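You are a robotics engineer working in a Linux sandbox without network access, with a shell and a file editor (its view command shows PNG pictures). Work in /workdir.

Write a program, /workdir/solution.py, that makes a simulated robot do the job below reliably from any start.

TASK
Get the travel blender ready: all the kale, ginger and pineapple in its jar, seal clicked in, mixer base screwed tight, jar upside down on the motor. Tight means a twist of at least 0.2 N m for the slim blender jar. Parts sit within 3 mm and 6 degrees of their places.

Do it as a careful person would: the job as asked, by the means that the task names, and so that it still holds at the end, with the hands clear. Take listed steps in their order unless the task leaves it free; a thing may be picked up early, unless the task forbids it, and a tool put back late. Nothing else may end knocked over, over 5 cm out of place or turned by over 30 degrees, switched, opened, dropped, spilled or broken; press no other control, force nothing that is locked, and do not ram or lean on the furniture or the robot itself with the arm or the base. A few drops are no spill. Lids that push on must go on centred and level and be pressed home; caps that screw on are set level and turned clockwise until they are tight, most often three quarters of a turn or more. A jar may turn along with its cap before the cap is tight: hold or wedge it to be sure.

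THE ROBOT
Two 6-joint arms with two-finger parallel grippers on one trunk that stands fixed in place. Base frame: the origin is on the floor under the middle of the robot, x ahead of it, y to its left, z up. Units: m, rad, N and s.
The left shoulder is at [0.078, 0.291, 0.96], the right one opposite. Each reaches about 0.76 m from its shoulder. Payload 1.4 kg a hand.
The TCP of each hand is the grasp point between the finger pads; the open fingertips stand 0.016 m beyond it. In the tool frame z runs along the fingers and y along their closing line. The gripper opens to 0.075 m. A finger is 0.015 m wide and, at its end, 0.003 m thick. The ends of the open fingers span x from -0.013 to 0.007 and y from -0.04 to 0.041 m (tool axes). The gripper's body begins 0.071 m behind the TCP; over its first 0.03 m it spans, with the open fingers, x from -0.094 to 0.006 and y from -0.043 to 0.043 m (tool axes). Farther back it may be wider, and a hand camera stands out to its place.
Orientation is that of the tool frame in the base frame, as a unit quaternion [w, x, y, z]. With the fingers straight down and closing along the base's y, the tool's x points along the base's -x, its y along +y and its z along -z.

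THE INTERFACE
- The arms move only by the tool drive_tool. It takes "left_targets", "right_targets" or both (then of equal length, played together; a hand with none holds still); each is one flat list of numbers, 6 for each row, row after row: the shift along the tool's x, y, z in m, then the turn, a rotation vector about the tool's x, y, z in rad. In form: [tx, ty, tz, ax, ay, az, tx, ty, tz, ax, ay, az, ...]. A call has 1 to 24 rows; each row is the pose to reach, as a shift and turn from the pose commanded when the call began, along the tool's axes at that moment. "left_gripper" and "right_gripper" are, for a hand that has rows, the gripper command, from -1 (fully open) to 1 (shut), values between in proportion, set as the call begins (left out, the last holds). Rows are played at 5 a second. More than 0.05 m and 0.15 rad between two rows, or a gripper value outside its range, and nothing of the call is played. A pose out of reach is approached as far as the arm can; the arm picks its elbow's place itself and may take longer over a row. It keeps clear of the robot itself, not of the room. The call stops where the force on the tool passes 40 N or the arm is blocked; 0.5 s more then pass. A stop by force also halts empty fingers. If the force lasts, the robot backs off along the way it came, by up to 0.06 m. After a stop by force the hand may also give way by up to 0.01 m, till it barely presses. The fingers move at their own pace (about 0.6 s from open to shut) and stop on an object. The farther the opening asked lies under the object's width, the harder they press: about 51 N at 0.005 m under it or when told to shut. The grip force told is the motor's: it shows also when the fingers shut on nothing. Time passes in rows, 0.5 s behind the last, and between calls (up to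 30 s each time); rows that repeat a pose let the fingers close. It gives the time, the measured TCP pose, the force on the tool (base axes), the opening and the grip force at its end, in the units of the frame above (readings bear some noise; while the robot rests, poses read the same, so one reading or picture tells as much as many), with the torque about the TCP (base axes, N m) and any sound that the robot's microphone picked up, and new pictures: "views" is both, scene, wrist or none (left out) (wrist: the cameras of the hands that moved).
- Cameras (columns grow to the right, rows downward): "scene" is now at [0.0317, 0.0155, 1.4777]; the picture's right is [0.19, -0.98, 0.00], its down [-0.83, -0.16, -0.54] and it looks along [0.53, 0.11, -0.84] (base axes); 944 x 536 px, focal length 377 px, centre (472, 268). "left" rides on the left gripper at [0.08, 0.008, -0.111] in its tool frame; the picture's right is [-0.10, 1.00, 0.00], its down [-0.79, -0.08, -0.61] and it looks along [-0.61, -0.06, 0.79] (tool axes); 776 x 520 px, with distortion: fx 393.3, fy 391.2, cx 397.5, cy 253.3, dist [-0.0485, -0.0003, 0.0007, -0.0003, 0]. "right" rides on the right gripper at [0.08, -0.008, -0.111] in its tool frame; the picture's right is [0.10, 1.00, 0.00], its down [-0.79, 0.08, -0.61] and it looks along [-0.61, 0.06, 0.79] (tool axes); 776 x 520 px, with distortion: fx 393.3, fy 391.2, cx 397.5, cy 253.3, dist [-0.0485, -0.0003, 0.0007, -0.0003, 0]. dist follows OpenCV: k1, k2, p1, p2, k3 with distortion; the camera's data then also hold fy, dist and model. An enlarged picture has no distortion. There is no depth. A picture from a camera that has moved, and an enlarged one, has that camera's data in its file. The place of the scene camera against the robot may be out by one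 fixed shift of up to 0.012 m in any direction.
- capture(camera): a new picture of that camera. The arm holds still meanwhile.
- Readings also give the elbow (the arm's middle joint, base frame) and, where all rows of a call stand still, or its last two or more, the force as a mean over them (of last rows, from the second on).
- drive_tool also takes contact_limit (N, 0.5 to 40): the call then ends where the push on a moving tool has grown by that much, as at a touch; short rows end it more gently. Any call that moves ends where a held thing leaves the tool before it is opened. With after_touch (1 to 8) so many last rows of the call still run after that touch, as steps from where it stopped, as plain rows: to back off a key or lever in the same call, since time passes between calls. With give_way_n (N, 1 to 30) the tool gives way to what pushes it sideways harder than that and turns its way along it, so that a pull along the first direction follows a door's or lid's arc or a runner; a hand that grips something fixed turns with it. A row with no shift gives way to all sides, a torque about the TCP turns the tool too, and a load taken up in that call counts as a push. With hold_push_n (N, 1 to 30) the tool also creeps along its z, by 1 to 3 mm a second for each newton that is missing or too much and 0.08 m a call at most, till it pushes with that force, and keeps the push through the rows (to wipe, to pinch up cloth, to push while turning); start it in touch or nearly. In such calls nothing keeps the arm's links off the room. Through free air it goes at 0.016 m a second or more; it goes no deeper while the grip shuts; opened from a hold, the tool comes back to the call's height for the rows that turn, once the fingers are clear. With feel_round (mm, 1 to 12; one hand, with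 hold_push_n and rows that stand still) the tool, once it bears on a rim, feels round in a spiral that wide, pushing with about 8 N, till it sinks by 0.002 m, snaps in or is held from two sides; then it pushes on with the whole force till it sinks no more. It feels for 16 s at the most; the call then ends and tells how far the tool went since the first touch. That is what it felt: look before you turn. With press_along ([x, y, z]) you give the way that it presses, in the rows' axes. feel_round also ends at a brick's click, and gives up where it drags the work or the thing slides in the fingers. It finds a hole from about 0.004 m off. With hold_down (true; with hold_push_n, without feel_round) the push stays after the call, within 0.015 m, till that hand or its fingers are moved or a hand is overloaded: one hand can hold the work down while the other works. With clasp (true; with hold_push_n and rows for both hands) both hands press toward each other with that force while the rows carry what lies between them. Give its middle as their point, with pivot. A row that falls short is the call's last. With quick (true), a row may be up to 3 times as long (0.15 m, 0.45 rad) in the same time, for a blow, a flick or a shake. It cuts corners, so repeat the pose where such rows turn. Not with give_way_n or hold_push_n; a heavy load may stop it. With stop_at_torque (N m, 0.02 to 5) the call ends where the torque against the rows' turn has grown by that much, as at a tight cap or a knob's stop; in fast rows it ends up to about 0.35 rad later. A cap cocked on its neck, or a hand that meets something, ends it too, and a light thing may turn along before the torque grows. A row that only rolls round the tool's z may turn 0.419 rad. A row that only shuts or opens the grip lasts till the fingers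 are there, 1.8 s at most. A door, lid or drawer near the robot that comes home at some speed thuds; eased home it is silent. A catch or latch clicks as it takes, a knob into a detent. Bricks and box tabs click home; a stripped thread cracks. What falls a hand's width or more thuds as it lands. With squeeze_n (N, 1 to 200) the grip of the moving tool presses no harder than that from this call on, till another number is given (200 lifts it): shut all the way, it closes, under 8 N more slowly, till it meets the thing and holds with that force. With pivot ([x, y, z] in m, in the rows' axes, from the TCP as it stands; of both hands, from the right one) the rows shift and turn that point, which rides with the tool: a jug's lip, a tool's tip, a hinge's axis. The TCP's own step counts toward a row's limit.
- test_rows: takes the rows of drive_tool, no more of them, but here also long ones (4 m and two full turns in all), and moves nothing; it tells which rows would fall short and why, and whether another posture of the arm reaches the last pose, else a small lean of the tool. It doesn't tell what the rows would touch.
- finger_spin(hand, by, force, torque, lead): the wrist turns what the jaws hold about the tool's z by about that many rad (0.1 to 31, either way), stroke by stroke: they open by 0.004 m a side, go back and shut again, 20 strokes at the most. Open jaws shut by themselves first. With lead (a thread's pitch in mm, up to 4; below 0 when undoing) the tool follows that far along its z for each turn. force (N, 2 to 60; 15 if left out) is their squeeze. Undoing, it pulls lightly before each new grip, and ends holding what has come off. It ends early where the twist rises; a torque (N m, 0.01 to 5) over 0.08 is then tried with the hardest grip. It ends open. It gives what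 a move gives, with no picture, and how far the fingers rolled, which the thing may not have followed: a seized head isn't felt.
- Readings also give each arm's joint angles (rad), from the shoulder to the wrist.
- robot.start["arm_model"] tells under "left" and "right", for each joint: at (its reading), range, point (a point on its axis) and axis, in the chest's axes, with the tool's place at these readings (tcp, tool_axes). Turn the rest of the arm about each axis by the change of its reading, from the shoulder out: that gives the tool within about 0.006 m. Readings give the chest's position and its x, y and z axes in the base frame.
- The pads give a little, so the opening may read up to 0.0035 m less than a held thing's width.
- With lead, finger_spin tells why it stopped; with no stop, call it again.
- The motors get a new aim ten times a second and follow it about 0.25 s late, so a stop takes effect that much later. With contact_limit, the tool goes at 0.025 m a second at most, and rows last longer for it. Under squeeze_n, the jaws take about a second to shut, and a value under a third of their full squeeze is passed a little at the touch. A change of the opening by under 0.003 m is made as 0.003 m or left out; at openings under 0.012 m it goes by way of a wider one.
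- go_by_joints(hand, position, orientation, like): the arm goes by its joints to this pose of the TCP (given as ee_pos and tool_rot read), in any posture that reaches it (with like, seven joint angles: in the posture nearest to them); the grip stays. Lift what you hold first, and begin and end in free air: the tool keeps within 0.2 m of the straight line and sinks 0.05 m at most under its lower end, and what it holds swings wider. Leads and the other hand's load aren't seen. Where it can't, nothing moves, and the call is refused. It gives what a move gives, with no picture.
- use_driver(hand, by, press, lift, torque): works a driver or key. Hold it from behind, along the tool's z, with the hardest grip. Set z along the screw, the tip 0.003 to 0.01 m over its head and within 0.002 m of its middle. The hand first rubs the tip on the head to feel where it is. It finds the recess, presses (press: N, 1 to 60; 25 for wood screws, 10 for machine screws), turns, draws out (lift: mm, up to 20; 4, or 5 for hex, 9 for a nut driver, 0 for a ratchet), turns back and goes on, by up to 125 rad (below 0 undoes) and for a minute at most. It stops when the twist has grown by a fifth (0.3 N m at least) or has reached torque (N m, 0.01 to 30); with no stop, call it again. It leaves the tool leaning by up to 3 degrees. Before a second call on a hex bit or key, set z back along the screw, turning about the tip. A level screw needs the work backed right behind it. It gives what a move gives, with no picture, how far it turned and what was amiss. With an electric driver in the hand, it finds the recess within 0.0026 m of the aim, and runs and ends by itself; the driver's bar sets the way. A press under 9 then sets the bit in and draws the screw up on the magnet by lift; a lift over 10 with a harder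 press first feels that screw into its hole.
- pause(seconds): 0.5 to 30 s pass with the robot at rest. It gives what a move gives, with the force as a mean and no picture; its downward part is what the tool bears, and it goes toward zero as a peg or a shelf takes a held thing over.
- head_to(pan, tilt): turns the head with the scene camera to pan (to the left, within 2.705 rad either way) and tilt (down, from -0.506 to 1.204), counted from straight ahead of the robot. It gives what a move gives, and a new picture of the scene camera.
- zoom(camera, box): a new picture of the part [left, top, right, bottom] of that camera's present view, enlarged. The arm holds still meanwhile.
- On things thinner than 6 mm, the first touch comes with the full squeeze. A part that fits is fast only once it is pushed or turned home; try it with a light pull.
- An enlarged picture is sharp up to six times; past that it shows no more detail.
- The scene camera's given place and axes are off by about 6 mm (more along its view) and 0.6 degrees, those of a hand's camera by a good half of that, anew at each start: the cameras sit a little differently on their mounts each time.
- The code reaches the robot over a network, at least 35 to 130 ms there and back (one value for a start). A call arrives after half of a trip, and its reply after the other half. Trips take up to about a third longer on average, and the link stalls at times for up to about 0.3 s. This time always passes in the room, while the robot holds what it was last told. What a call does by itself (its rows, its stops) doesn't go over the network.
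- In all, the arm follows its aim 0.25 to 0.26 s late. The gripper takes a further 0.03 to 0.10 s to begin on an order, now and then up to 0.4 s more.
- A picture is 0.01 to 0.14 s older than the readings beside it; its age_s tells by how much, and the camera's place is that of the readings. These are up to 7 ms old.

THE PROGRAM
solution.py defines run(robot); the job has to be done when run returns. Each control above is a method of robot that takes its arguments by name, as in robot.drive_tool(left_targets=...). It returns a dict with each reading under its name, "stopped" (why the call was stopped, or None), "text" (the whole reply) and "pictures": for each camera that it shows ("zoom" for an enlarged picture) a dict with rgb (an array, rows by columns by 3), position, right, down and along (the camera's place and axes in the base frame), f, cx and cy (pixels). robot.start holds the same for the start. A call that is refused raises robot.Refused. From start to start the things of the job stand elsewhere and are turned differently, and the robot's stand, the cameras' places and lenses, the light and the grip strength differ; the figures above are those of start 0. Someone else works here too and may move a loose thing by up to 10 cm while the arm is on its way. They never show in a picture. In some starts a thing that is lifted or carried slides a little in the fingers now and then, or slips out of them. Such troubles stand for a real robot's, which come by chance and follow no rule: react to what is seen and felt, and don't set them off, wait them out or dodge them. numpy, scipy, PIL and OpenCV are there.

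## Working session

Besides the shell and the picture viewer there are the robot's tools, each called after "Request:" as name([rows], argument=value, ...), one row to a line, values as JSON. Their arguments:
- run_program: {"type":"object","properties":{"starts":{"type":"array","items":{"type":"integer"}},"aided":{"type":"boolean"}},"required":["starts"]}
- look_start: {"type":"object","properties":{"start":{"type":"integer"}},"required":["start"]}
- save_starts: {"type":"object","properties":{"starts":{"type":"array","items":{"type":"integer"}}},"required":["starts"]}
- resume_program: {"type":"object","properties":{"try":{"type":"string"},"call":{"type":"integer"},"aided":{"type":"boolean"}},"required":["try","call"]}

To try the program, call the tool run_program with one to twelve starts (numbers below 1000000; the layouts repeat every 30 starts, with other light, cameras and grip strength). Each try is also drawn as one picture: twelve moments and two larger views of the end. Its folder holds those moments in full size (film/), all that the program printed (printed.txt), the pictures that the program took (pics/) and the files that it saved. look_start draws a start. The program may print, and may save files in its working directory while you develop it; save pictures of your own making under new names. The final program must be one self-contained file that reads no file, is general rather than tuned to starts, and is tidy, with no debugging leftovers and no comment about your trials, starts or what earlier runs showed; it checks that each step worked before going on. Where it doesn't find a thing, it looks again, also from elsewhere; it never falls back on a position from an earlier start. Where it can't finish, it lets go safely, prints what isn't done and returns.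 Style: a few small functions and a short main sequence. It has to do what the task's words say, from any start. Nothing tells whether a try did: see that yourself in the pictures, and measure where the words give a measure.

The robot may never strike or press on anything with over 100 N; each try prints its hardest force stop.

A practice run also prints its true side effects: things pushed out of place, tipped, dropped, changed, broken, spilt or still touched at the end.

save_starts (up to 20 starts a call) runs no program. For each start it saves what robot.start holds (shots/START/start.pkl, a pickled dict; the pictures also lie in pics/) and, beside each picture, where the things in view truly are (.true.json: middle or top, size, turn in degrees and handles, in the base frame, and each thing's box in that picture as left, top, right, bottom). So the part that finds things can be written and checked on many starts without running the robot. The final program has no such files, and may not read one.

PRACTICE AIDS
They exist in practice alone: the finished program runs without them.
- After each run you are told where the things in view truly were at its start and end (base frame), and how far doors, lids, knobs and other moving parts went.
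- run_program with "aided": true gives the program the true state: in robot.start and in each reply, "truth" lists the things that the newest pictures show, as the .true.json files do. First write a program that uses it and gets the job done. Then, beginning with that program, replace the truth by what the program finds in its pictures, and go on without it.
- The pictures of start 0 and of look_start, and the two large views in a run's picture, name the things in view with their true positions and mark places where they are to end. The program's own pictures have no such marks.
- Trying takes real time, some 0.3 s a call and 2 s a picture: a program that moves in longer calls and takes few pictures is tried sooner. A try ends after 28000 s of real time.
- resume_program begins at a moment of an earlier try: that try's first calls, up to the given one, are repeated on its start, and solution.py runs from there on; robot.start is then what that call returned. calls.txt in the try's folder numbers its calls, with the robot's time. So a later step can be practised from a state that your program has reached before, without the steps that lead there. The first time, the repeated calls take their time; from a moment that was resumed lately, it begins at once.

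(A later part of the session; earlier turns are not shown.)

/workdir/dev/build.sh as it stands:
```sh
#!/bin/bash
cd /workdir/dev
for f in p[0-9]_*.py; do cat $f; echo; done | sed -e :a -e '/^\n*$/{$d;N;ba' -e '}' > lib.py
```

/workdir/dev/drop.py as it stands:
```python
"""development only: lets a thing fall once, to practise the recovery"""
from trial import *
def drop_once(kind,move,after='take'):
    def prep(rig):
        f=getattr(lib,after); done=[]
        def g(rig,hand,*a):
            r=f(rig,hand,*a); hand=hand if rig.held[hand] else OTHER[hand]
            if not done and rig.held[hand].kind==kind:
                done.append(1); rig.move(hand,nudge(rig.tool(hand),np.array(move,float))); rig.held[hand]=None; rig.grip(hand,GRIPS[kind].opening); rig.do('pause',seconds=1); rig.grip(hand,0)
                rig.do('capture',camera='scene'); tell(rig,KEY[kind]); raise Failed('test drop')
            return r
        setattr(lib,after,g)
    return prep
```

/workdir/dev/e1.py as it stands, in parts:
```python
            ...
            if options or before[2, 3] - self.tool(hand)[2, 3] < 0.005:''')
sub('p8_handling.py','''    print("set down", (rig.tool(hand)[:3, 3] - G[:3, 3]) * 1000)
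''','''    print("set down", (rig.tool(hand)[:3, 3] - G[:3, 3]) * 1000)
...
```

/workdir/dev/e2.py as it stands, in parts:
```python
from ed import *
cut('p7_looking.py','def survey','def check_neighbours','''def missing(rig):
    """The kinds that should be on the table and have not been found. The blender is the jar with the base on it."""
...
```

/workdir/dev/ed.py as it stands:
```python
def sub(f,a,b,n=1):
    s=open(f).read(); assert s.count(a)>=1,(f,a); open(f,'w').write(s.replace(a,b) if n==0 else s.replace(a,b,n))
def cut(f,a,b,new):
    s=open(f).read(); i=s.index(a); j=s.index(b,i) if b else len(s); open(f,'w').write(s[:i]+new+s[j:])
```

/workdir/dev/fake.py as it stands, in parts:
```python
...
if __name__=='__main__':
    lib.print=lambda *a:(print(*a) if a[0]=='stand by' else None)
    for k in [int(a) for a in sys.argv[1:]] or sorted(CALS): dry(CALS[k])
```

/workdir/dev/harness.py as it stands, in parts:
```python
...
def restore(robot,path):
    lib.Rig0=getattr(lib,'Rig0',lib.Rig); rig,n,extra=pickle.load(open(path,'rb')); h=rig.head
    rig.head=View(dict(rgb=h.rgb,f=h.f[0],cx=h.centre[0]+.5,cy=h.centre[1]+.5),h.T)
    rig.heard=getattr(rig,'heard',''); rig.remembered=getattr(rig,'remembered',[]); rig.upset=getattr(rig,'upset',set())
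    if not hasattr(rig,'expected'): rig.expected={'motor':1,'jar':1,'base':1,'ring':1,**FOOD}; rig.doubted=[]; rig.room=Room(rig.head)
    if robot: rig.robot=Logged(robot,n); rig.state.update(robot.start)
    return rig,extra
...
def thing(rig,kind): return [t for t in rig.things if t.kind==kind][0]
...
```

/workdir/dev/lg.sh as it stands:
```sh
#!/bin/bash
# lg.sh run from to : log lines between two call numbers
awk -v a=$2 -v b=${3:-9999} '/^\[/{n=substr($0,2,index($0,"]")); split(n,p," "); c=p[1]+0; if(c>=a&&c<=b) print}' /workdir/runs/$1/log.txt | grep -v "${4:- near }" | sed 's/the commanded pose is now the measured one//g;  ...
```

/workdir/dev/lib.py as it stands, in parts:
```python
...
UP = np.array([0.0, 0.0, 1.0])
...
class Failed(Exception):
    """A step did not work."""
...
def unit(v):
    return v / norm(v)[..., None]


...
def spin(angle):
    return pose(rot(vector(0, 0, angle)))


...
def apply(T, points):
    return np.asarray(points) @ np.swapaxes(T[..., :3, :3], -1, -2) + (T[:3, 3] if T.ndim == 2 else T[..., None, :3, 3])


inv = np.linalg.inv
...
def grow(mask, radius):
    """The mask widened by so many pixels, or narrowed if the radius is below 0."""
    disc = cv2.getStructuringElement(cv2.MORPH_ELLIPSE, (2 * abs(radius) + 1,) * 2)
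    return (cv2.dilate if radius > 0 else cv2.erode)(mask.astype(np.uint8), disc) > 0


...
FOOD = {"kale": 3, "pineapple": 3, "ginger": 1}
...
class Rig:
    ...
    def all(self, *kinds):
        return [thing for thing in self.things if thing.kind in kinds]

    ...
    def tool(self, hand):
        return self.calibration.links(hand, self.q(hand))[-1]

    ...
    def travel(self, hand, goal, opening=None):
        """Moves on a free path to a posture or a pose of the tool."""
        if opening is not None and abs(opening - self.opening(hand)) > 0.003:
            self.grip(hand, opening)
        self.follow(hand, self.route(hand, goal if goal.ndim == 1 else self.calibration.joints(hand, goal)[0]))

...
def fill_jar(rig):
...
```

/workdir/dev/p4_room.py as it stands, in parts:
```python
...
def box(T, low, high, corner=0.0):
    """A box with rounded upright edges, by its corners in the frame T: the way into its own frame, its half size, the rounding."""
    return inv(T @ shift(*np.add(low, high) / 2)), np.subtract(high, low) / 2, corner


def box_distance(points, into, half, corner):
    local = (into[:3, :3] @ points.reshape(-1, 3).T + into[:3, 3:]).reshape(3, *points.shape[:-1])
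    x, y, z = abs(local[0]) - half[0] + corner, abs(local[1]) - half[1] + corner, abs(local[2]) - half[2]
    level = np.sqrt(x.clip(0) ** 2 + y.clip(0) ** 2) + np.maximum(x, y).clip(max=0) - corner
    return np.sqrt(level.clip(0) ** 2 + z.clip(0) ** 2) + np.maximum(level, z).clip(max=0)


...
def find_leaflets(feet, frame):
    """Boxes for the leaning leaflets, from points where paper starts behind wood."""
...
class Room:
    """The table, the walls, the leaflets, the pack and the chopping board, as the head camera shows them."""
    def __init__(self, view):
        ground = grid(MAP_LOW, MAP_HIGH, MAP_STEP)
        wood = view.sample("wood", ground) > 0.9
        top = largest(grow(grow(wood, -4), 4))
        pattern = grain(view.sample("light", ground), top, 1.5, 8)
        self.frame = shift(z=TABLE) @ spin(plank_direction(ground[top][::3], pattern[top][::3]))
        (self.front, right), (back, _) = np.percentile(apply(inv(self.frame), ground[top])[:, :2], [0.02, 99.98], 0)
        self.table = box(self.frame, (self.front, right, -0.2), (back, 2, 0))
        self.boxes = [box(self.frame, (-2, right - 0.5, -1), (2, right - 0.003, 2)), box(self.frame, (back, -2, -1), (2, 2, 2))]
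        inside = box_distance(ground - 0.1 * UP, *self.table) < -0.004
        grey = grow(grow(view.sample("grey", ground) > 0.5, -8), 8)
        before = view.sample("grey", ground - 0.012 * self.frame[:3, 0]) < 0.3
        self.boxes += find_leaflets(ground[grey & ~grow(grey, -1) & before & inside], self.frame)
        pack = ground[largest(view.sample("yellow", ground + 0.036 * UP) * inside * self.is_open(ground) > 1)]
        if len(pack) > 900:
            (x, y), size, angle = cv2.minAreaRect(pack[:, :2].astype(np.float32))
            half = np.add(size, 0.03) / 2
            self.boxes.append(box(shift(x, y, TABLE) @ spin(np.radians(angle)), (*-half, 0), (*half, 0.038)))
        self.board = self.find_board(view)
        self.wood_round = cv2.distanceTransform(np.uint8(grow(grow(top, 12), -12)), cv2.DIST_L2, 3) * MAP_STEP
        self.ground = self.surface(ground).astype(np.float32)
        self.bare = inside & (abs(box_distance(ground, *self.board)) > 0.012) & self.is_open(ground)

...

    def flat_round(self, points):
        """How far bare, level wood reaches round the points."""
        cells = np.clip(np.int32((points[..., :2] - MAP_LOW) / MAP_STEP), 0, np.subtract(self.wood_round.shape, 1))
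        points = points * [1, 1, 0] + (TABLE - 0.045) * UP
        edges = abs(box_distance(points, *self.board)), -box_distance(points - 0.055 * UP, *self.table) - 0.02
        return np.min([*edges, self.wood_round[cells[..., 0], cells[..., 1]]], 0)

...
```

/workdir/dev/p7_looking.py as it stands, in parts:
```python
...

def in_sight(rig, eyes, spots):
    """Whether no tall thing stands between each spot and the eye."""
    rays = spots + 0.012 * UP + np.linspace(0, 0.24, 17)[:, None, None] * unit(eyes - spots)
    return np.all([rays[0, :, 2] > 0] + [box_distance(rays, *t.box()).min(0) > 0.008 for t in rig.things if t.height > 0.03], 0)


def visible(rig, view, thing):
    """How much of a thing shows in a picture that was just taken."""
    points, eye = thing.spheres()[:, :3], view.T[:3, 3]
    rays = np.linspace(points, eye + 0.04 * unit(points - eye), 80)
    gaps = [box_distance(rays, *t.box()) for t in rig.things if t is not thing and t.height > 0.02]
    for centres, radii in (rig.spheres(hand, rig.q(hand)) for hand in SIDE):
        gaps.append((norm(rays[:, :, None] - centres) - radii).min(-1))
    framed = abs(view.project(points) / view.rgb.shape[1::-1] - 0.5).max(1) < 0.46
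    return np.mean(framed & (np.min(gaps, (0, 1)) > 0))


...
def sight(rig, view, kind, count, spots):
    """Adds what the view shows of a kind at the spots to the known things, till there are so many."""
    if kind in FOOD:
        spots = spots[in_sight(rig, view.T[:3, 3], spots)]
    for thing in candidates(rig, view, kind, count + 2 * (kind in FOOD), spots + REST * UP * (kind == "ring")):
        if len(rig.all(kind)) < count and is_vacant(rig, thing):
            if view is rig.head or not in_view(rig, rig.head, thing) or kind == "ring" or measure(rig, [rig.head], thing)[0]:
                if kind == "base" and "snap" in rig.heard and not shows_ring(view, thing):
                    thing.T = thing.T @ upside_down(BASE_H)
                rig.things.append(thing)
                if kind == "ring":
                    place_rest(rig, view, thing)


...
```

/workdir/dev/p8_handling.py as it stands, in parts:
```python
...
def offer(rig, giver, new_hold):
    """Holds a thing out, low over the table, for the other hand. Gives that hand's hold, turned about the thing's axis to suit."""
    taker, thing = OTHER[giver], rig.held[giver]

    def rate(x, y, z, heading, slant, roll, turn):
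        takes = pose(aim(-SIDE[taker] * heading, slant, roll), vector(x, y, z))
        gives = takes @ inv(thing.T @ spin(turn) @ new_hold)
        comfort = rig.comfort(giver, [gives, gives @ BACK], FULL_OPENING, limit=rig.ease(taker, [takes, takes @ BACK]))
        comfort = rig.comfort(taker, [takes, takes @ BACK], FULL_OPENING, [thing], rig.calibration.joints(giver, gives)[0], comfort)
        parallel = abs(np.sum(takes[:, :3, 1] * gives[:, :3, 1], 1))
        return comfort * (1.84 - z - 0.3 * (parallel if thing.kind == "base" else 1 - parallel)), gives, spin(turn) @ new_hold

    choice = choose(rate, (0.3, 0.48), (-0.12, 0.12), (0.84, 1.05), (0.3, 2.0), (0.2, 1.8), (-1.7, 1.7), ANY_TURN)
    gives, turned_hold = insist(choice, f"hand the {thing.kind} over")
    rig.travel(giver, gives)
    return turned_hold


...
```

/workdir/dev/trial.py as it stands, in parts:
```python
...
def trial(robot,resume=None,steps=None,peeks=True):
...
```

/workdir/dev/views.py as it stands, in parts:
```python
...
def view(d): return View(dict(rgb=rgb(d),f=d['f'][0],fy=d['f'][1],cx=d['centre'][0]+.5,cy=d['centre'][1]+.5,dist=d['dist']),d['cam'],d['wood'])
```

```bash
cd /workdir/dev; python3 - <<'EOF'
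from ed import *
sub('p4_room.py','''    def flat_round(self, points):''','''    def inset(self, points):
        """How far the points lie behind the table's front edge."""
        return apply(inv(self.frame), points)[..., 0] - self.front

    def flat_round(self, points):''')
sub('p8_handling.py','''    """Holds a thing out, low over the table, for the other hand.''','''    """Holds a thing out for the other hand, low and well over the table.''')
sub('p8_handling.py','''        return comfort * (1.84 - z - 0.3 * (parallel if thing.kind == "base" else 1 - parallel)), gives, spin(turn) @ new_hold
''','''        liking = 1.84 - z - 0.3 * (parallel if thing.kind == "base" else 1 - parallel) - 2 * (0.22 - rig.room.inset(takes[:, :3, 3])).clip(0)
        return comfort * liking.clip(0.1), gives, spin(turn) @ new_hold
''')
sub('p8_handling.py','''    rig.travel(giver, gives)
''','''    print("offer at", (gives @ thing.T)[:3, 3].round(3), rig.room.inset((gives @ thing.T)[:3, 3]).round(3))
    rig.travel(giver, gives)
''')
cut('p7_looking.py','def in_sight(rig, eyes, spots):','def visible(','''def in_sight(rig, eyes, spots, height=0.03):
    """Whether no leaflet, and no thing of more than that height, stands between each spot and the eye."""
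    rays = spots + 0.012 * UP + np.linspace(0, 0.24, 17)[:, None, None] * unit(eyes - spots)
    gaps = [box_distance(rays, *b) + 0.012 for b in rig.room.leaflets] + [box_distance(rays, *t.box()) for t in rig.things if t.height > height]
    return np.all([rays[0, :, 2] > 0] + [gap.min(0) > 0.008 for gap in gaps], 0)


''')
sub('p7_looking.py','''    if kind in FOOD:
        spots = spots[in_sight(rig, view.T[:3, 3], spots)]
''','''    spots = spots[in_sight(rig, view.T[:3, 3], spots, 0.03 if kind in FOOD else 1)]
''')
sub('p4_room.py','''        self.boxes += find_leaflets(ground[grey & ~grow(grey, -1) & before & inside], self.frame)
''','''        self.leaflets = find_leaflets(ground[grey & ~grow(grey, -1) & before & inside], self.frame)
        self.boxes += self.leaflets
''')
sub('fake.py',"if a[0]=='stand by'","if a[0]=='offer at'")
sub('harness.py',"    if robot: rig.robot=Logged","    if not hasattr(rig.room,'leaflets'): rig.room=Room(rig.head)\n    if robot: rig.robot=Logged")
EOF
time timeout 570 ./dry.sh 0 2 4 7 9 13 18 22 28 20 2>&1 | sed 's/food.*screw/screw/' | cut -c1-220
```

```text
offer at [0.408 0.044 0.921] 0.127
offer at [0.478 0.019 0.95 ] 0.158
0 cpu 34 t 313 screw base on R0.71 | take base 0.98 | hand base over 0.53 | reach over motor L0.96 | take blender 1.00 | hand blender over 0.74
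offer at [0.39  0.066 1.048] 0.182
offer at [0.464 0.031 0.886] 0.21
offer at [0.433 0.1   0.964] 0.136
offer at [0.451 0.138 0.97 ] 0.175
offer at [0.413 0.072 0.871] 0.296
offer at [0.45  0.083 0.872] 0.334
offer at [0.468 0.029 0.99 ] 0.213
offer at [0.454 0.071 0.938] 0.232
offer at [0.461 0.123 1.005] 0.225
offer at [0.476 0.098 0.938] 0.218
offer at [0.412 0.078 0.94 ] 0.157
offer at [0.455 0.118 0.991] 0.216
offer at [ 0.416 -0.08   1.019] 0.181
offer at [ 0.458 -0.054  0.908] 0.222
offer at [0.35  0.053 1.027] 0.173
offer at [ 0.445 -0.013  0.953] 0.269
offer at [0.373 0.077 0.999] 0.178
offer at [0.471 0.088 0.968] 0.255
2 cpu 37 t 272 screw base on R0.77 | take base 0.92 | hand base over 0.83 | reach over motor L1.00 | take blender 1.00 | hand blender over 0.86
4 cpu 43 t 274 screw base on R0.79 | take base 0.99 | hand base over 0.57 | reach over motor L0.94 | take blender 1.00 | hand blender over 0.92
7 cpu 35 t 262 screw base on R0.78 | take base 0.98 | hand base over 0.66 | reach over motor L0.95 | take blender 1.00 | hand blender over 0.80
9 cpu 38 t 281 screw base on R0.77 | take base 0.98 | hand base over 0.41 | reach over motor L0.97 | take blender 0.99 | hand blender over 0.77
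13 cpu 43 t 265 screw base on R0.65 | take base 0.99 | hand base over 0.52 | reach over motor R0.99 | take blender 1.00 | hand blender over 0.91
18 cpu 47 t 288 screw base on L0.90 | take base 0.91 | hand base over 0.92 | reach over motor R1.00 | take blender 1.00 | hand blender over 0.96
20 cpu 36 t 302 screw base on R0.73 | take base 0.98 | hand base over 0.72 | reach over motor L0.94 | take blender 1.00 | hand blender over 0.87
22 cpu 40 t 287 screw base on R0.65 | take base 0.99 | hand base over 0.69 | reach over motor R1.00 | take blender 1.00 | hand blender over 0.88
28 cpu 40 t 279 screw base on L0.64 | take base 0.98 | put base down 0.95 | take base 0.97 | hand base over 0.81 | reach over motor L0.97 | take blender 1.00 | hand blender over 0.90
real	4m8.126s
user	7m38.042s
sys	0m15.614s
```

Request:
resume_program(try="074_start337", call=416, aided=true)

```text
start 337: the program ran to its end; ended at 873 s after 78 calls; force stops 0; side effects: none; picture: runs/077_start337/film.png
truly, at the start (base frame, m): small mixer base middle [0.314, 0.059, 0.758], turned -159.0 degrees; pineapple cube middle [0.457, 0.296, 0.752], turned 44.0 degrees; pineapple cube middle [0.46, 0.021, 0.752], turned -172.0 degrees; pineapple cube middle [0.517, -0.046, 0.752], turned 23.0 degrees; ginger nub middle [0.28, 0.123, 0.751], turned 67.0 degrees; kale wad middle [0.368, 0.346, 0.752], turned -167.0 degrees; kale wad middle [0.493, 0.241, 0.752], turned 14.0 degrees; kale wad middle [0.321, 0.391, 0.752], turned 176.0 degrees; seal ring middle [0.72, -0.119, 0.757], turned -32.0 degrees; slim blender jar middle [0.637, 0.018, 0.817], turned 164.0 degrees; small chopping board middle [0.339, 0.219, 0.746], turned -45.0 degrees; travel blender motor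 middle [0.548, 0.138, 0.791], turned -45.0 degrees; ginger shot pack middle [0.244, 0.477, 0.758], turned 43.0 degrees; leaflet middle [0.658, 0.355, 0.873], turned -60.0 degrees
truly, at the end (base frame, m): small mixer base middle [0.548, 0.138, 0.84], turned -177.0 degrees; pineapple cube middle [0.546, 0.126, 0.918], turned 44.0 degrees; pineapple cube middle [0.54, 0.127, 0.895], turned -36.0 degrees; pineapple cube middle [0.542, 0.133, 0.866], turned -142.0 degrees; ginger nub middle [0.55, 0.123, 0.941], turned -89.0 degrees; kale wad middle [0.549, 0.152, 0.904], turned 96.0 degrees; kale wad middle [0.56, 0.141, 0.881], turned -58.0 degrees; kale wad middle [0.54, 0.149, 0.928], turned -156.0 degrees; seal ring middle [0.548, 0.138, 0.842], turned 31.0 degrees; slim blender jar middle [0.548, 0.138, 0.922], turned 136.0 degrees
truly, parts that move: green mailer right inner wall turns from 90 (shut) to 0 (open) degrees: 0 at the start, 0 to 0 on the way, 0 at the end; green mailer right outer wall turns from 90 (shut) to 0 (open) degrees: 0 at the start, 0 to 0 on the way, 0 at the end; green mailer right back ear turns from 90 (shut) to 0 (open) degrees: 0 at the start, 0 to 0 on the way, 0 at the end; green mailer right lid wing turns from 90 (shut) to 0 (open) degrees: 0 at the start, 0 to 0 on the way, 0 at the end
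  ! hand_over call 441 test drop
cpu 56 rss 291 MB
```

```bash
cd /workdir/dev; W=200 ./lg.sh 077_start337 435 500 ' near \|^$\|   fit \|hold blender' | head -36
```

```text
[435 755s] hand_over right T[-0.001 -0.001 0.02 ] z[0.51 0.31 0.8 ] 
[435 755s] offer right T[-0.001 -0.001 0.02 ] z[0.51 0.31 0.8 ] 
[435 755s] plan hand the blender over 0.91
[435 755s] offer at [0.47 0.117 0.882] 0.223
[441 766s] truth slim blender jar [0.502, 0.072, 0.77] [0.06, 0.06, 0.155] yaw 53.0 tilt 90 [0.729, 0.81]
[441 766s] ! hand_over call 441 test drop
[441 766s] Trying again, since test drop.
[441 766s] free_hands 
[444 774s] survey 
[449 774s] things plate@[ 0.718 -0.124 0.74 ] rail@[ 0.728 -0.13 0.74 ] rail@[ 0.708 -0.117 0.74 ] motor@[0.549 0.134 0.74 ] blender@[0.438 0.114 0.77 ]
[449 774s] mount 
[449 774s] plan reach over the motor 0.95
[449 774s] fetch left blender@[0.438 0.114 0.77 ] T[-0.001 -0. 0.02 ] z[0.57 0.16 0.81] 
[449 774s] plan take the blender 0.91
[449 774s] take right blender@[0.438 0.114 0.77 ] T[0.522 0.048 0.775] z[ 0.09 0.52 -0.85] 
[449 774s] grasp right blender@[0.438 0.114 0.77 ] T[0.522 0.048 0.775] z[ 0.09 0.52 -0.85] 
[452 800s] outlier match 10.950746507258346
[453 800s] close_on right blender@[0.44 0.114 0.77 ] T[0.523 0.047 0.775] z[ 0.09 0.52 -0.85] 
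[461 812s] closed blender [ 0.2 0.2 -0.4] [-0.7 0.1 -0.6] 0.0592 tilt -0.01
[462 813s] hand_over right T[-0.001 -0. 0.02 ] z[0.57 0.16 0.81] 
[462 813s] offer right T[-0.001 -0. 0.02 ] z[0.57 0.16 0.81] 
[462 813s] plan hand the blender over 0.88
[462 813s] offer at [0.458 0.068 0.884] 0.18
[465 819s] hold moved 0.0 before err [ 1. -3. -2.] base err [ 0. -3. -2.] after err [ 1. -3. -2.] base err [ 0. -3. -2.]
[469 827s] hold moved 0.0 before err [ 0. -3. -2.] base err [-0. -3. -1.] after err [ 0. -3. -2.] base err [-0. -3. -1.]
[470 833s] close_on left blender@[0.46 0.069 0.88 ] T[0.475 0.056 0.878] z[ 0.16 -0.99 -0.06] 
[474 838s] closed blender [0. 0.8 0.2] [0.7 0.8 1.4] 0.058 tilt 0.00
[480 850s] seat left T[0.548 0.133 0.999] z[ 0. -0. -1.] 
[482 850s] hold moved 0.0 before err [ 4. -0. -4.] base err [ 4. -0. -3.] after err [ 4. -0. -4.] base err [ 4. -0. -3.]
[490 867s] seat [ 2.226 1.214 -4.751]
[494 872s] band 0.8960661
[494 872s] CHECKPOINT mount call 494
[494 872s] cpu 56 rss 291 MB
```

```bash
cd /workdir/dev; cat >> drop.py <<'EOF'
def doubt_once(*cases):
    """confirm fails once for each (kind, something held) case"""
    def prep(rig):
        f=lib.confirm; todo=list(cases)
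        def g(rig,hand,thing):
            held=[t.kind for t in rig.held.values() if t]
            for c in list(todo):
                if c[0]==thing.kind and c[1] in held: todo.remove(c); raise Failed('test: the %s has moved'%thing.kind)
            return f(rig,hand,thing)
        lib.confirm=g
    return prep
EOF
grep -h CHECKP ../runs/074_start333/log.txt; cat > /workdir/solution.py <<'EOF'
import sys; sys.path.insert(0,'/workdir/dev')
from drop import *
def run(robot): trial(robot,'/workdir/runs/074_start327/fill_jar.pkl',[doubt_once(('base','ring'),('jar','base'),('motor','blender')),'fit_seal','screw_base','mount'],peeks=False)
EOF
```

```text
[ 50 103s]  CHECKPOINT cal call 50
[201 342s]  CHECKPOINT fill_jar call 201
[315 503s]  CHECKPOINT fit_seal call 315
[421 677s]  CHECKPOINT screw_base call 421
[472 761s]  CHECKPOINT mount call 472
```

Request:
resume_program(try="074_start327", call=222, aided=true)

```text
start 327: the program ran to its end; ended at 1062 s after 296 calls; force stops 0; side effects: none; picture: runs/078_start327/film.png
truly, at the start (base frame, m): small mixer base middle [0.364, 0.007, 0.758], turned 2.0 degrees; pineapple cube middle [0.382, 0.342, 0.752], turned 92.0 degrees; pineapple cube middle [0.446, -0.021, 0.752], turned 48.0 degrees; pineapple cube middle [0.502, -0.116, 0.752], turned -16.0 degrees; ginger nub middle [0.499, 0.05, 0.751], turned 86.0 degrees; kale wad middle [0.265, 0.387, 0.752], turned -41.0 degrees; kale wad middle [0.483, 0.301, 0.752], turned 7.0 degrees; kale wad middle [0.389, 0.226, 0.764], turned -65.0 degrees; seal ring middle [0.602, -0.177, 0.757], turned -62.0 degrees; slim blender jar middle [0.68, 0.052, 0.817], turned 114.0 degrees; small chopping board middle [0.339, 0.219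, 0.746], turned -45.0 degrees; travel blender motor middle [0.548, 0.138, 0.791], turned -45.0 degrees; ginger shot pack middle [0.244, 0.477, 0.758], turned 43.0 degrees
truly, at the end (base frame, m): small mixer base middle [0.549, 0.137, 0.84], turned -96.0 degrees; pineapple cube middle [0.549, 0.125, 0.926], turned -18.0 degrees; pineapple cube middle [0.557, 0.141, 0.867], turned -64.0 degrees; pineapple cube middle [0.539, 0.143, 0.899], turned 34.0 degrees; ginger nub middle [0.556, 0.151, 0.887], turned 51.0 degrees; kale wad middle [0.561, 0.142, 0.947], turned 119.0 degrees; kale wad middle [0.559, 0.129, 0.905], turned -31.0 degrees; kale wad middle [0.553, 0.15, 0.925], turned 172.0 degrees; seal ring middle [0.549, 0.137, 0.842], turned -71.0 degrees; slim blender jar middle [0.549, 0.137, 0.922], turned -58.0 degrees
truly, parts that move: green mailer right lid wing turns from 90 (shut) to 0 (open) degrees: 0 at the start, 0 to 0 on the way, 0 at the end; green mailer tuck flap turns from 90 (shut) to 0 (open) degrees: 0 at the start, 0 to 0 on the way, 0 at the end; green mailer lid turns from 90 (shut) to 0 (open) degrees: -0 at the start, -0 to -0 on the way, -0 at the end; green mailer right back ear turns from 90 (shut) to 0 (open) degrees: 0 at the start, 0 to 0 on the way, 0 at the end; green mailer right inner wall turns from 90 (shut) to 0 (open) degrees: 0 at the start, 0 to 0 on the way, 0 at the end; green mailer right wall top turns from 90 (shut) to 0 (open) degrees: 0 at the start, 0 to 0 on the way, 0 at the end; green mailer right outer wall turns from 90 (shut) to 0 (open) degrees: 0 at the start, 0 to 0 on the way, 0 at the end; green mailer back wall turns from 90 (shut) to 0 (open) degrees: -0 at the start, -0 to -0 on the way,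 -0 at the end
  ! lay_seal call 240 test: the base has moved
  ! press_seal call 257 the ring is not on the base
  ! grasp call 346 test: the jar has moved
  ! mount call 467 test: the motor has moved
cpu 241 rss 326 MB
```

```bash
cd /workdir/dev; W=180 ./lg.sh 078_start327 240 262 ' near \|^$\|   fit \|hold ' | head -30; echo ...; W=180 ./lg.sh 078_start327 346 365 ' near \|^$\|   fit \|hold \|things' | head -14; echo ...; W=180 ./lg.sh 078_start327 467 520 ' near \|^$\|   fit \|hold \|things' | head -24
```

```text
[240 426s] ! lay_seal call 240 test: the base has moved
[240 426s] Trying again, since test: the base has moved.
[240 426s] free_hands 
[241 428s] put_down right 
[241 428s] plan put the ring down 0.87
[241 428s] set_down right T[ 0.514 -0.05 0.76 ] z[ 0.33 0.08 -0.94] 
[245 439s] set down [-1.801 0.249 -4.175]
[245 439s] leave right 
[248 446s] survey 
[253 446s] things plate@[ 0.6 -0.178 0.74 ] rail@[ 0.605 -0.188 0.74 ] rail@[ 0.594 -0.167 0.74 ] motor@[0.546 0.137 0.74 ] jar@[0.281 0.258 0.752] base@[0.362 0.006 0.74 ]
[253 446s] fit_seal 
[253 446s] press_seal 
[253 446s] plan press the seal in 1.00
[257 458s] ! press_seal call 257 the ring is not on the base
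[257 458s] Trying again, since the ring is not on the base.
[257 458s] free_hands 
[259 470s] survey 
...
[346 624s] ! grasp call 346 test: the jar has moved
[346 624s] Trying again, since test: the jar has moved.
[346 624s] free_hands 
[348 630s] put_down left 
[350 630s] plan put the base down 0.93
[350 630s] set_down left T[0.298 0.054 0.772] z[-0.02 0.01 -1. ] 
[354 648s] set down [ 2.313 -0.652 -4.88 ]
[354 648s] leave left 
[357 654s] survey 
[362 654s] screw_base 
[362 654s] plan screw the base on 1.00
[362 654s] fetch left base@[0.303 0.052 0.776] T[0. 0. 0.008] z[0. 0. 1.] 
[362 654s] take left base@[0.303 0.052 0.776] T[0.303 0.052 0.768] z[ 0. -0. -1.] 
[362 654s] grasp left base@[0.303 0.052 0.776] T[0.303 0.052 0.768] z[ 0. -0. -1.] 
...
[467 870s] ! mount call 467 test: the motor has moved
[467 870s] Trying again, since test: the motor has moved.
[467 870s] free_hands 
[468 872s] put_down left 
[470 872s] plan put the blender down 1.00
[470 872s] set_down left T[0.242 0.123 0.901] z[ 0.53 -0.13 -0.84] 
[474 887s] set down [ 4.698 -0.369 -3.631]
[474 887s] leave left 
[477 894s] survey 
[494 1000s] mount 
[494 1000s] plan reach over the motor 0.96
[494 1000s] fetch left blender@[0.244 0.129 0.917] T[-0.001 -0. 0.02 ] z[0.52 0.2 0.83] 
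[494 1000s] take left blender@[0.244 0.129 0.917] T[0.243 0.129 0.897] z[ 0.52 0.18 -0.83] 
[494 1000s] grasp left blender@[0.244 0.129 0.917] T[0.243 0.129 0.897] z[ 0.52 0.18 -0.83] 
[497 1028s] close_on left blender@[0.245 0.125 0.917] T[0.244 0.125 0.897] z[ 0.52 0.18 -0.83] 
[501 1036s] closed blender [ 0.1 0.1 -0.6] [-0.3 -0.5 -0.3] 0.0592 tilt 0.00
[505 1040s] seat left T[0.546 0.137 0.999] z[ 0. -0. -1.] 
[514 1055s] seat [ 5.11 -1.343 -1.308]
[518 1062s] band 0.82207507
[518 1062s] CHECKPOINT mount call 518
[518 1062s] cpu 241 rss 326 MB
```

```bash
cd /workdir/dev; grep -n "print(" p*.py | cut -c1-150; python3 - <<'EOF'
import glob,re
for f in sorted(glob.glob('p[0-9]_*.py')):
    L=open(f).read().split('\n'); out=[]
    for l in L:
        if (re.match(r'\s+print\("(band|hold|ring down|outlier|closed|set down|offer at|pressed|seat|twist|stroke|stand by)',l) or l.strip().startswith('a = (rig.tool(hand)')) and '# debug' not in l: l+='  # debug'
        out.append(l)
    open(f,'w').write('\n'.join(out))
EOF
cat > final.sh <<'EOF'
#!/bin/bash
cd /workdir/dev; ./build.sh; grep -v '# debug$' lib.py > final.py
EOF
chmod +x final.sh; ./final.sh; grep -n "print(" final.py; wc final.py; awk 'length>140' final.py | wc -l; awk 'length>130' final.py | wc -l; awk 'length>120' final.py | wc -l; python3 -m pyflakes final.py; python3 -m pycodestyle --max-line-length=200 final.py | head; which black ruff autopep8
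```

```text
p5_calibration.py:123:        print("outlier match", norm(miss))
p7_looking.py:132:    print("ring down", contrast(view, SHAPES["ring"], T, T[None], 0.0015)[0])
p7_looking.py:139:    print("band", view.sample("deep teal", apply(motor.T, band)[None]).mean())
p7_looking.py:245:    print("hold", thing.kind, scores.round(2))
p8_handling.py:93:        print("closed", thing.kind, a.round(1), ((rig.tool(hand)[:3, 3] - G[:3, 3]) * 1000).round(1), rig.opening(hand), "tilt %.2f"
p8_handling.py:141:    print("set down", (rig.tool(hand)[:3, 3] - G[:3, 3]) * 1000)
p8_handling.py:224:    print("offer at", (gives @ thing.T)[:3, 3].round(3), rig.room.inset((gives @ thing.T)[:3, 3]).round(3))
p9_steps.py:78:            print(f"Something like {piece.kind} lies out of reach beside the jar.")
p9_steps.py:228:            print("pressed", force, (rig.tool(hand)[:3, 3] - in_bore(base.at, heading, 0)[:3, 3]) * 1000, rig.opening(hand))
p9_steps.py:257:            print("seat", (rig.tool(hand)[:3, 3] - G[:3, 3]) * 1000)
p9_steps.py:276:    print("stand by", score, G[:3, 3], jar.at)
p9_steps.py:292:        print("twist", reply[hand + "_wrist_torque"], reply[OTHER[hand] + "_wrist_torque"])
p9_steps.py:310:    print("stroke", -offset(rig.tool(hand), before)[2], stopped)
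p9_steps.py:376:            print(f"Trying again, since {failure}.")
p9_steps.py:387:        print("Not done: " + ", ".join(name for _, name in steps) + ".")
1390:            print(f"Something like {piece.kind} lies out of reach beside the jar.")
1683:            print(f"Trying again, since {failure}.")
1694:        print("Not done: " + ", ".join(name for _, name in steps) + ".")
 1697 10653 83906 final.py
19
46
95
python3.13: No module named pyflakes
python3.13: No module named pycodestyle
which: no black in (/usr/local/sbin:/usr/local/bin:/usr/sbin:/usr/bin:/sbin:/bin)
which: no ruff in (/usr/local/sbin:/usr/local/bin:/usr/sbin:/usr/bin:/sbin:/bin)
which: no autopep8 in (/usr/local/sbin:/usr/local/bin:/usr/sbin:/usr/bin:/sbin:/bin)
```

```bash
cd /workdir/dev; for f in p[0-9]_*.py; do awk -v f=${f:0:2} 'length>130 && !/# debug/{print f":"NR": "$0}' $f; done; python3 - <<'EOF'
import ast,re
s=open('final.py').read(); t=ast.parse(s)
names=[]
for n in ast.walk(t):
    if isinstance(n,(ast.FunctionDef,ast.ClassDef)): names.append(n.name)
for n in t.body:
    if isinstance(n,ast.Assign):
        for x in ast.walk(n.targets[0]):
            if isinstance(x,ast.Name): names.append(x.id)
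print('unused',[n for n in set(names) if len(re.findall(r'\b'+n+r'\b',s))<2])
print('maps',[(m,s.count('"%s"'%m)) for m in ['light','edge','tan edge','tan','dark','haze','shade','wood','grey','green','yellow','teal','deep teal','orange']])
print(sorted([(n.end_lineno-n.lineno+1,n.name) for n in ast.walk(t) if isinstance(n,ast.FunctionDef)])[-10:])
EOF
```

```text
p2:55:     "shade": lambda light, yellow, red: np.where(grow((yellow > -0.25) | (abs(red + 0.25) > 0.15) | (light < 4.1), 1), np.nan, -light / 0.1),
p3:32:     "jar": [(JAR * [0.93, 0.93, 1], "haze", 1), (JAR, "edge", 0.7), (lathe((0.028, JAR_H)), "haze", 0.5), (lathe((0.023, JAR_H)), "haze", -0.4)],
p3:34:     "motor": [(lathe((0.0388, 0.081), (0.0367, MOTOR_H)), "dark", 1), (lathe((MOTOR_R, 0), (MOTOR_R, 0.008), (0.0367, MOTOR_H)), "dark", 0.7)],
p3:35:     "rest": [(block(0.072, 0.08, PLATE), "edge", 1)] + [(block(RAIL_LENGTH, RAIL_WIDTH, REST - PLATE, at=(0, y, PLATE)), "edge", 1) for y in RAILS],
p3:36:     "board": [(np.concatenate([lathe((0.015, 0), (0.015, BOARD)) + (x, y, 0) for x in (-0.1, 0.1) for y in (-0.06, 0.06)]), "edge", 1)],
p3:38: JAR_FROM_CLOSE_BY = [(JAR, "haze", 1), (JAR, "edge", 0.7), (MOUTH, "haze", 0.7), (MOUTH, "edge", 0.7), (JAR * [0.93, 0.93, 1], "shade", 1)]
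p3:71:     """The score and the pose near T at which the outline suits the views best. The spread is that of turns and shifts in the frame."""
p3:78:         scores = np.mean([contrast(view, shape, T, poses, width) for view in views], 0) - 0.002 * norm(tries / np.add(spread, 1e-9)) ** 2
p3:90:     scores = np.concatenate([contrast(view, shape, middle, part, 0.004, 32) for part in np.array_split(poses, len(poses) // 9000 + 1)])
p4:7:     """A box with rounded upright edges, by its corners in the frame T: the way into its own frame, its half size, the rounding."""
p5:98:                 miss = np.einsum("nij,nj->ni", weights, np.c_[offset(self.camera(hand, q, x), poses[:, 0]), offset(self.head(x), poses[:, 1])])
p6:4: FINGER = np.array([[0.004, 0.002, 0.0105, 0.0025], [-0.004, 0.002, 0.0105, 0.0025], [-0.002, 0.003, 0.002, 0.007], [-0.001, 0.005, -0.013, 0.007],
p6:5:                    [-0.013, 0.004, -0.013, 0.007], [-0.004, 0.008, -0.028, 0.01], [-0.022, 0.007, -0.028, 0.01], [-0.006, 0.014, -0.045, 0.013],
p6:6:                    [-0.034, 0.012, -0.045, 0.013], [-0.006, 0.012, -0.063, 0.013], [-0.006, 0.032, -0.063, 0.013], [-0.035, 0.03, -0.063, 0.015],
p6:7:                    [-0.056, 0.012, -0.061, 0.014], [-0.056, 0.03, -0.063, 0.014], [-0.08, 0.008, -0.065, 0.015], [-0.08, 0.028, -0.065, 0.015],
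p6:15: TRUNK = [box(np.eye(4), (-0.3, -0.43, 0.76), (0.162, 0.43, 0.875))] + [box(shift(0.06, y), (-0.067, -0.067, 0.87), (0.067, 0.067, 1.045), 0.067) for y in (-0.3, 0.3)]
p6:209:         """Moves the tool straight to T and, if asked, corrects until it is within so many metres of it (in all, or along x, y and z)."""
p7:6: OUTLOOKS = np.array([[0.04, 0.1, 1.72, 1.32, 0.96, 0.04], [0.39, 0.09, 1.53, 1.22, 1.44, -0.93], [0.51, -0.42, 2.21, 0.79, 1.71, -0.6],
p7:7:                      [0.83, -0.07, 2.25, 0.39, 2.07, -1.36], [1.1, 0.75, 1.19, 1.28, 2.3, -1.55], [0.88, 0.39, 1.19, 1.3, 1.74, 1.52],
p7:72:     gaps = [box_distance(rays, *b) + 0.012 for b in rig.room.leaflets] + [box_distance(rays, *t.box()) for t in rig.things if t.height > height]
p7:119:     score, T = fit(views, shape, thing.T, [0, 0, 0.15 * (thing.kind in FOOD or thing.lies), 0.003, 0.003, 0.002 * (thing.kind == "ring")])
p7:145:     return all(norm((other.middle - thing.middle)[:2]) - other.radius - thing.radius > (0.008 if thing.kind == "ginger" and other.height > 0.03 else -0.012)
p7:161:     """Things of a kind that the view seems to show at the spots, the likeliest first. The clear jar is likeliest where it was left."""
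p7:221:             scores = [contrast(view, SHAPES[other.kind], other.T, other.T[None], 0.003)[0] for view in views if in_view(rig, view, other)]
p7:243:     poses = [thing.T] + [fit(views, shape, thing.T, [play, 0.08 * k, play, 0.003 * k, 0.002, 0.003 * k], tool)[1] for k in (1, 3, 7)]
p8:14:     """Tries values within the ranges at random, then round the best ones. Gives what `rate` tells of the best: its score comes first."""
p8:22:         tries = np.r_[tries[order[:8]], tries[order[:8].repeat(24)] + spread * (high - low) * RANDOM.normal(size=(192, len(ranges)))].clip(low, high)
p8:40:     return (ANY_TURN, grip.slants, grip.heights, grip.rolls) if thing.upright or thing.kind == "ring" else (ANY_TURN, (0, np.pi), grip.heights, (0, 2))
p8:44:     """Moves the fingertips from the ring's middle to its wall. Side by side they stay above the rails; one over the other they go deeper."""
p8:148:     """The places on the table or the board, and how well the thing can stand at each: level, with room round it, in reach of both hands."""
p8:152:     return spots, np.min([(rig.room.flat_round(spots) - 0.033) / 0.008, (room - 0.04) / 0.05, 0.75 + room, (0.66 - far) / 0.03], 0)
p8:210:     """Holds a thing out for the other hand, low and well over the table. Gives that hand's hold, turned about the thing's axis to suit."""
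p8:217:         comfort = rig.comfort(taker, [takes, takes @ BACK], FULL_OPENING, [thing], rig.calibration.joints(giver, gives)[0], comfort)
p8:219:         liking = 1.84 - z - 0.3 * (parallel if thing.kind == "base" else 1 - parallel) - 2 * (0.22 - rig.room.inset(takes[:, :3, 3])).clip(0)
p9:19:     """The comfort of screwing at the spots, the grasps that hold the jar and the poses at which the other hand's strokes begin."""
p9:26:     return rig.comfort(OTHER[holder], strokes, FULL_OPENING, ignore, rig.calibration.joints(holder, holds)[0], comfort), holds, firsts
p9:47:     for hand, piece in sorted(product(SIDE, rig.all(*FOOD)), key=lambda pair: norm(pair[1].at - [0.1, 0.3 * SIDE[pair[0]], TABLE])):
p9:142:         return rig.comfort(hand, [G], GRIPS["ring"].opening) * np.where(clear, 1, 0.2) * (1.1 + 0.5 * (G[:, 2, 0] - np.sin(slant)) / 2), G
p9:149:     fits = [fit(views, SHAPES["ring"], shift(*sink * ray) @ ring.T, [0.15, 0.15, 0, 0.004, 0.004, 0.004]) for sink in (0, REST / 2, REST)]
p9:165:         return rig.comfort(hand, [here, here @ BACK, LIFT @ here, there, LIFT @ there], GRIPS["ring"].opening, [ring, base]) * liking, here, there, H
p9:200:         return np.minimum(comfort / 0.6, 1) * (0.02 + np.sin(2 * (heading - blade)) ** 2) * (1 - 0.02 * norm(offset(in_bore(base.at, heading, 0), rig.tool(hand)))), heading
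p9:248:     """Lowers a held thing into a socket of that depth, to the goal but for a turn. On the rim it feels round, then lifts and looks again."""
p9:252:         G = shift(*RANDOM.normal(0, 0.001 * miss, 2)) @ goal @ spin(bearing((inv(goal) @ rig.carried(hand).T)[:3, 0])) @ inv(thing.T)
p9:269:         G, limit = shift(*(spots + 0.03 * UP).T) @ spin(turn) @ upside_down(BASE_H) @ inv(base.T), rig.room.flat_round(spots) / 0.05
p9:302:     """Grips the base at G and turns it clockwise as far as the wrist goes. It is tight if it resists right from that fresh grip."""
p9:309:     stopped = rig.rows(hand, inv(chain(hand, rig.q(hand))[-1]) @ chain(hand, q)[-1], stop_at_torque=0.35, hold_push_n=3)["stopped"]
unused []
maps [('light', 5), ('edge', 10), ('tan edge', 2), ('tan', 2), ('dark', 3), ('haze', 6), ('shade', 2), ('wood', 4), ('grey', 3), ('green', 2), ('yellow', 3), ('teal', 3), ('deep teal', 3), ('orange', 4)]
[(19, 'align'), (20, 'calibrate'), (20, 'mount'), (21, 'lay_seal'), (21, 'viewpoints'), (22, 'add'), (23, '__init__'), (23, 'screw_base'), (26, 'press_seal'), (27, 'route')]
```

```bash
cd /workdir/dev && ls && wc -l p[0-9]_*.py && cat final.sh build.sh && for f in p[0-9]_*.py; do awk 'length>130 && !/# debug/{print FILENAME":"FNR": "length}' $f; done
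```

```text
__pycache__
bak
bak2
bak3
bak4
bak5
bak6
basic.py
build.sh
data.py
dense.py
drop.py
dry.sh
e1.py
e2.py
e3.py
ed.py
fake.py
filmcrop.py
final.py
final.sh
harness.py
jareval.py
jareval2.py
jareval3.py
jarfull.py
kin.py
layouts.py
lg.sh
lib.py
p1_geometry.py
p2_views.py
p3_outlines.py
p4_room.py
p5_calibration.py
p6_motion.py
p7_looking.py
p8_handling.py
p9_steps.py
q1.py
q2.py
q3.py
q4.py
q5.py
ringlog.sh
seal_only.py
sheet.py
stub.py
t_cal.py
t_design.py
t_dims.py
t_find.py
t_flex.py
t_food.py
t_ginger.py
t_kin.py
t_min.py
t_model.py
t_ortho.py
t_plat.py
t_prof.py
t_room.py
t_x.py
trial.py
truepose.py
views.py
  136 p1_geometry.py
   97 p2_views.py
   96 p3_outlines.py
  112 p4_room.py
  138 p5_calibration.py
  226 p6_motion.py
  248 p7_looking.py
  259 p8_handling.py
  390 p9_steps.py
 1702 total
#!/bin/bash
cd /workdir/dev; ./build.sh; grep -v '# debug$' lib.py > final.py
#!/bin/bash
cd /workdir/dev
for f in p[0-9]_*.py; do cat $f; echo; done | sed -e :a -e '/^\n*$/{$d;N;ba' -e '}' > lib.py
p2_views.py:55: 141
p3_outlines.py:32: 145
p3_outlines.py:34: 143
p3_outlines.py:35: 148
p3_outlines.py:36: 136
p3_outlines.py:38: 139
p3_outlines.py:71: 135
p3_outlines.py:78: 137
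p3_outlines.py:90: 135
p4_room.py:7: 131
p5_calibration.py:98: 143
p6_motion.py:4: 146
p6_motion.py:5: 144
p6_motion.py:6: 145
p6_motion.py:7: 143
p6_motion.py:15: 166
p6_motion.py:209: 137
p7_looking.py:6: 135
p7_looking.py:7: 134
p7_looking.py:72: 144
p7_looking.py:119: 138
p7_looking.py:145: 156
p7_looking.py:161: 135
p7_looking.py:221: 138
p7_looking.py:243: 133
p8_handling.py:14: 137
p8_handling.py:22: 149
p8_handling.py:40: 151
p8_handling.py:44: 141
p8_handling.py:148: 140
p8_handling.py:152: 131
p8_handling.py:210: 139
p8_handling.py:217: 132
p8_handling.py:219: 141
p9_steps.py:19: 131
p9_steps.py:26: 134
p9_steps.py:47: 132
p9_steps.py:142: 138
p9_steps.py:149: 138
p9_steps.py:165: 149
p9_steps.py:200: 172
p9_steps.py:248: 141
p9_steps.py:252: 133
p9_steps.py:269: 132
p9_steps.py:302: 132
p9_steps.py:309: 131
```

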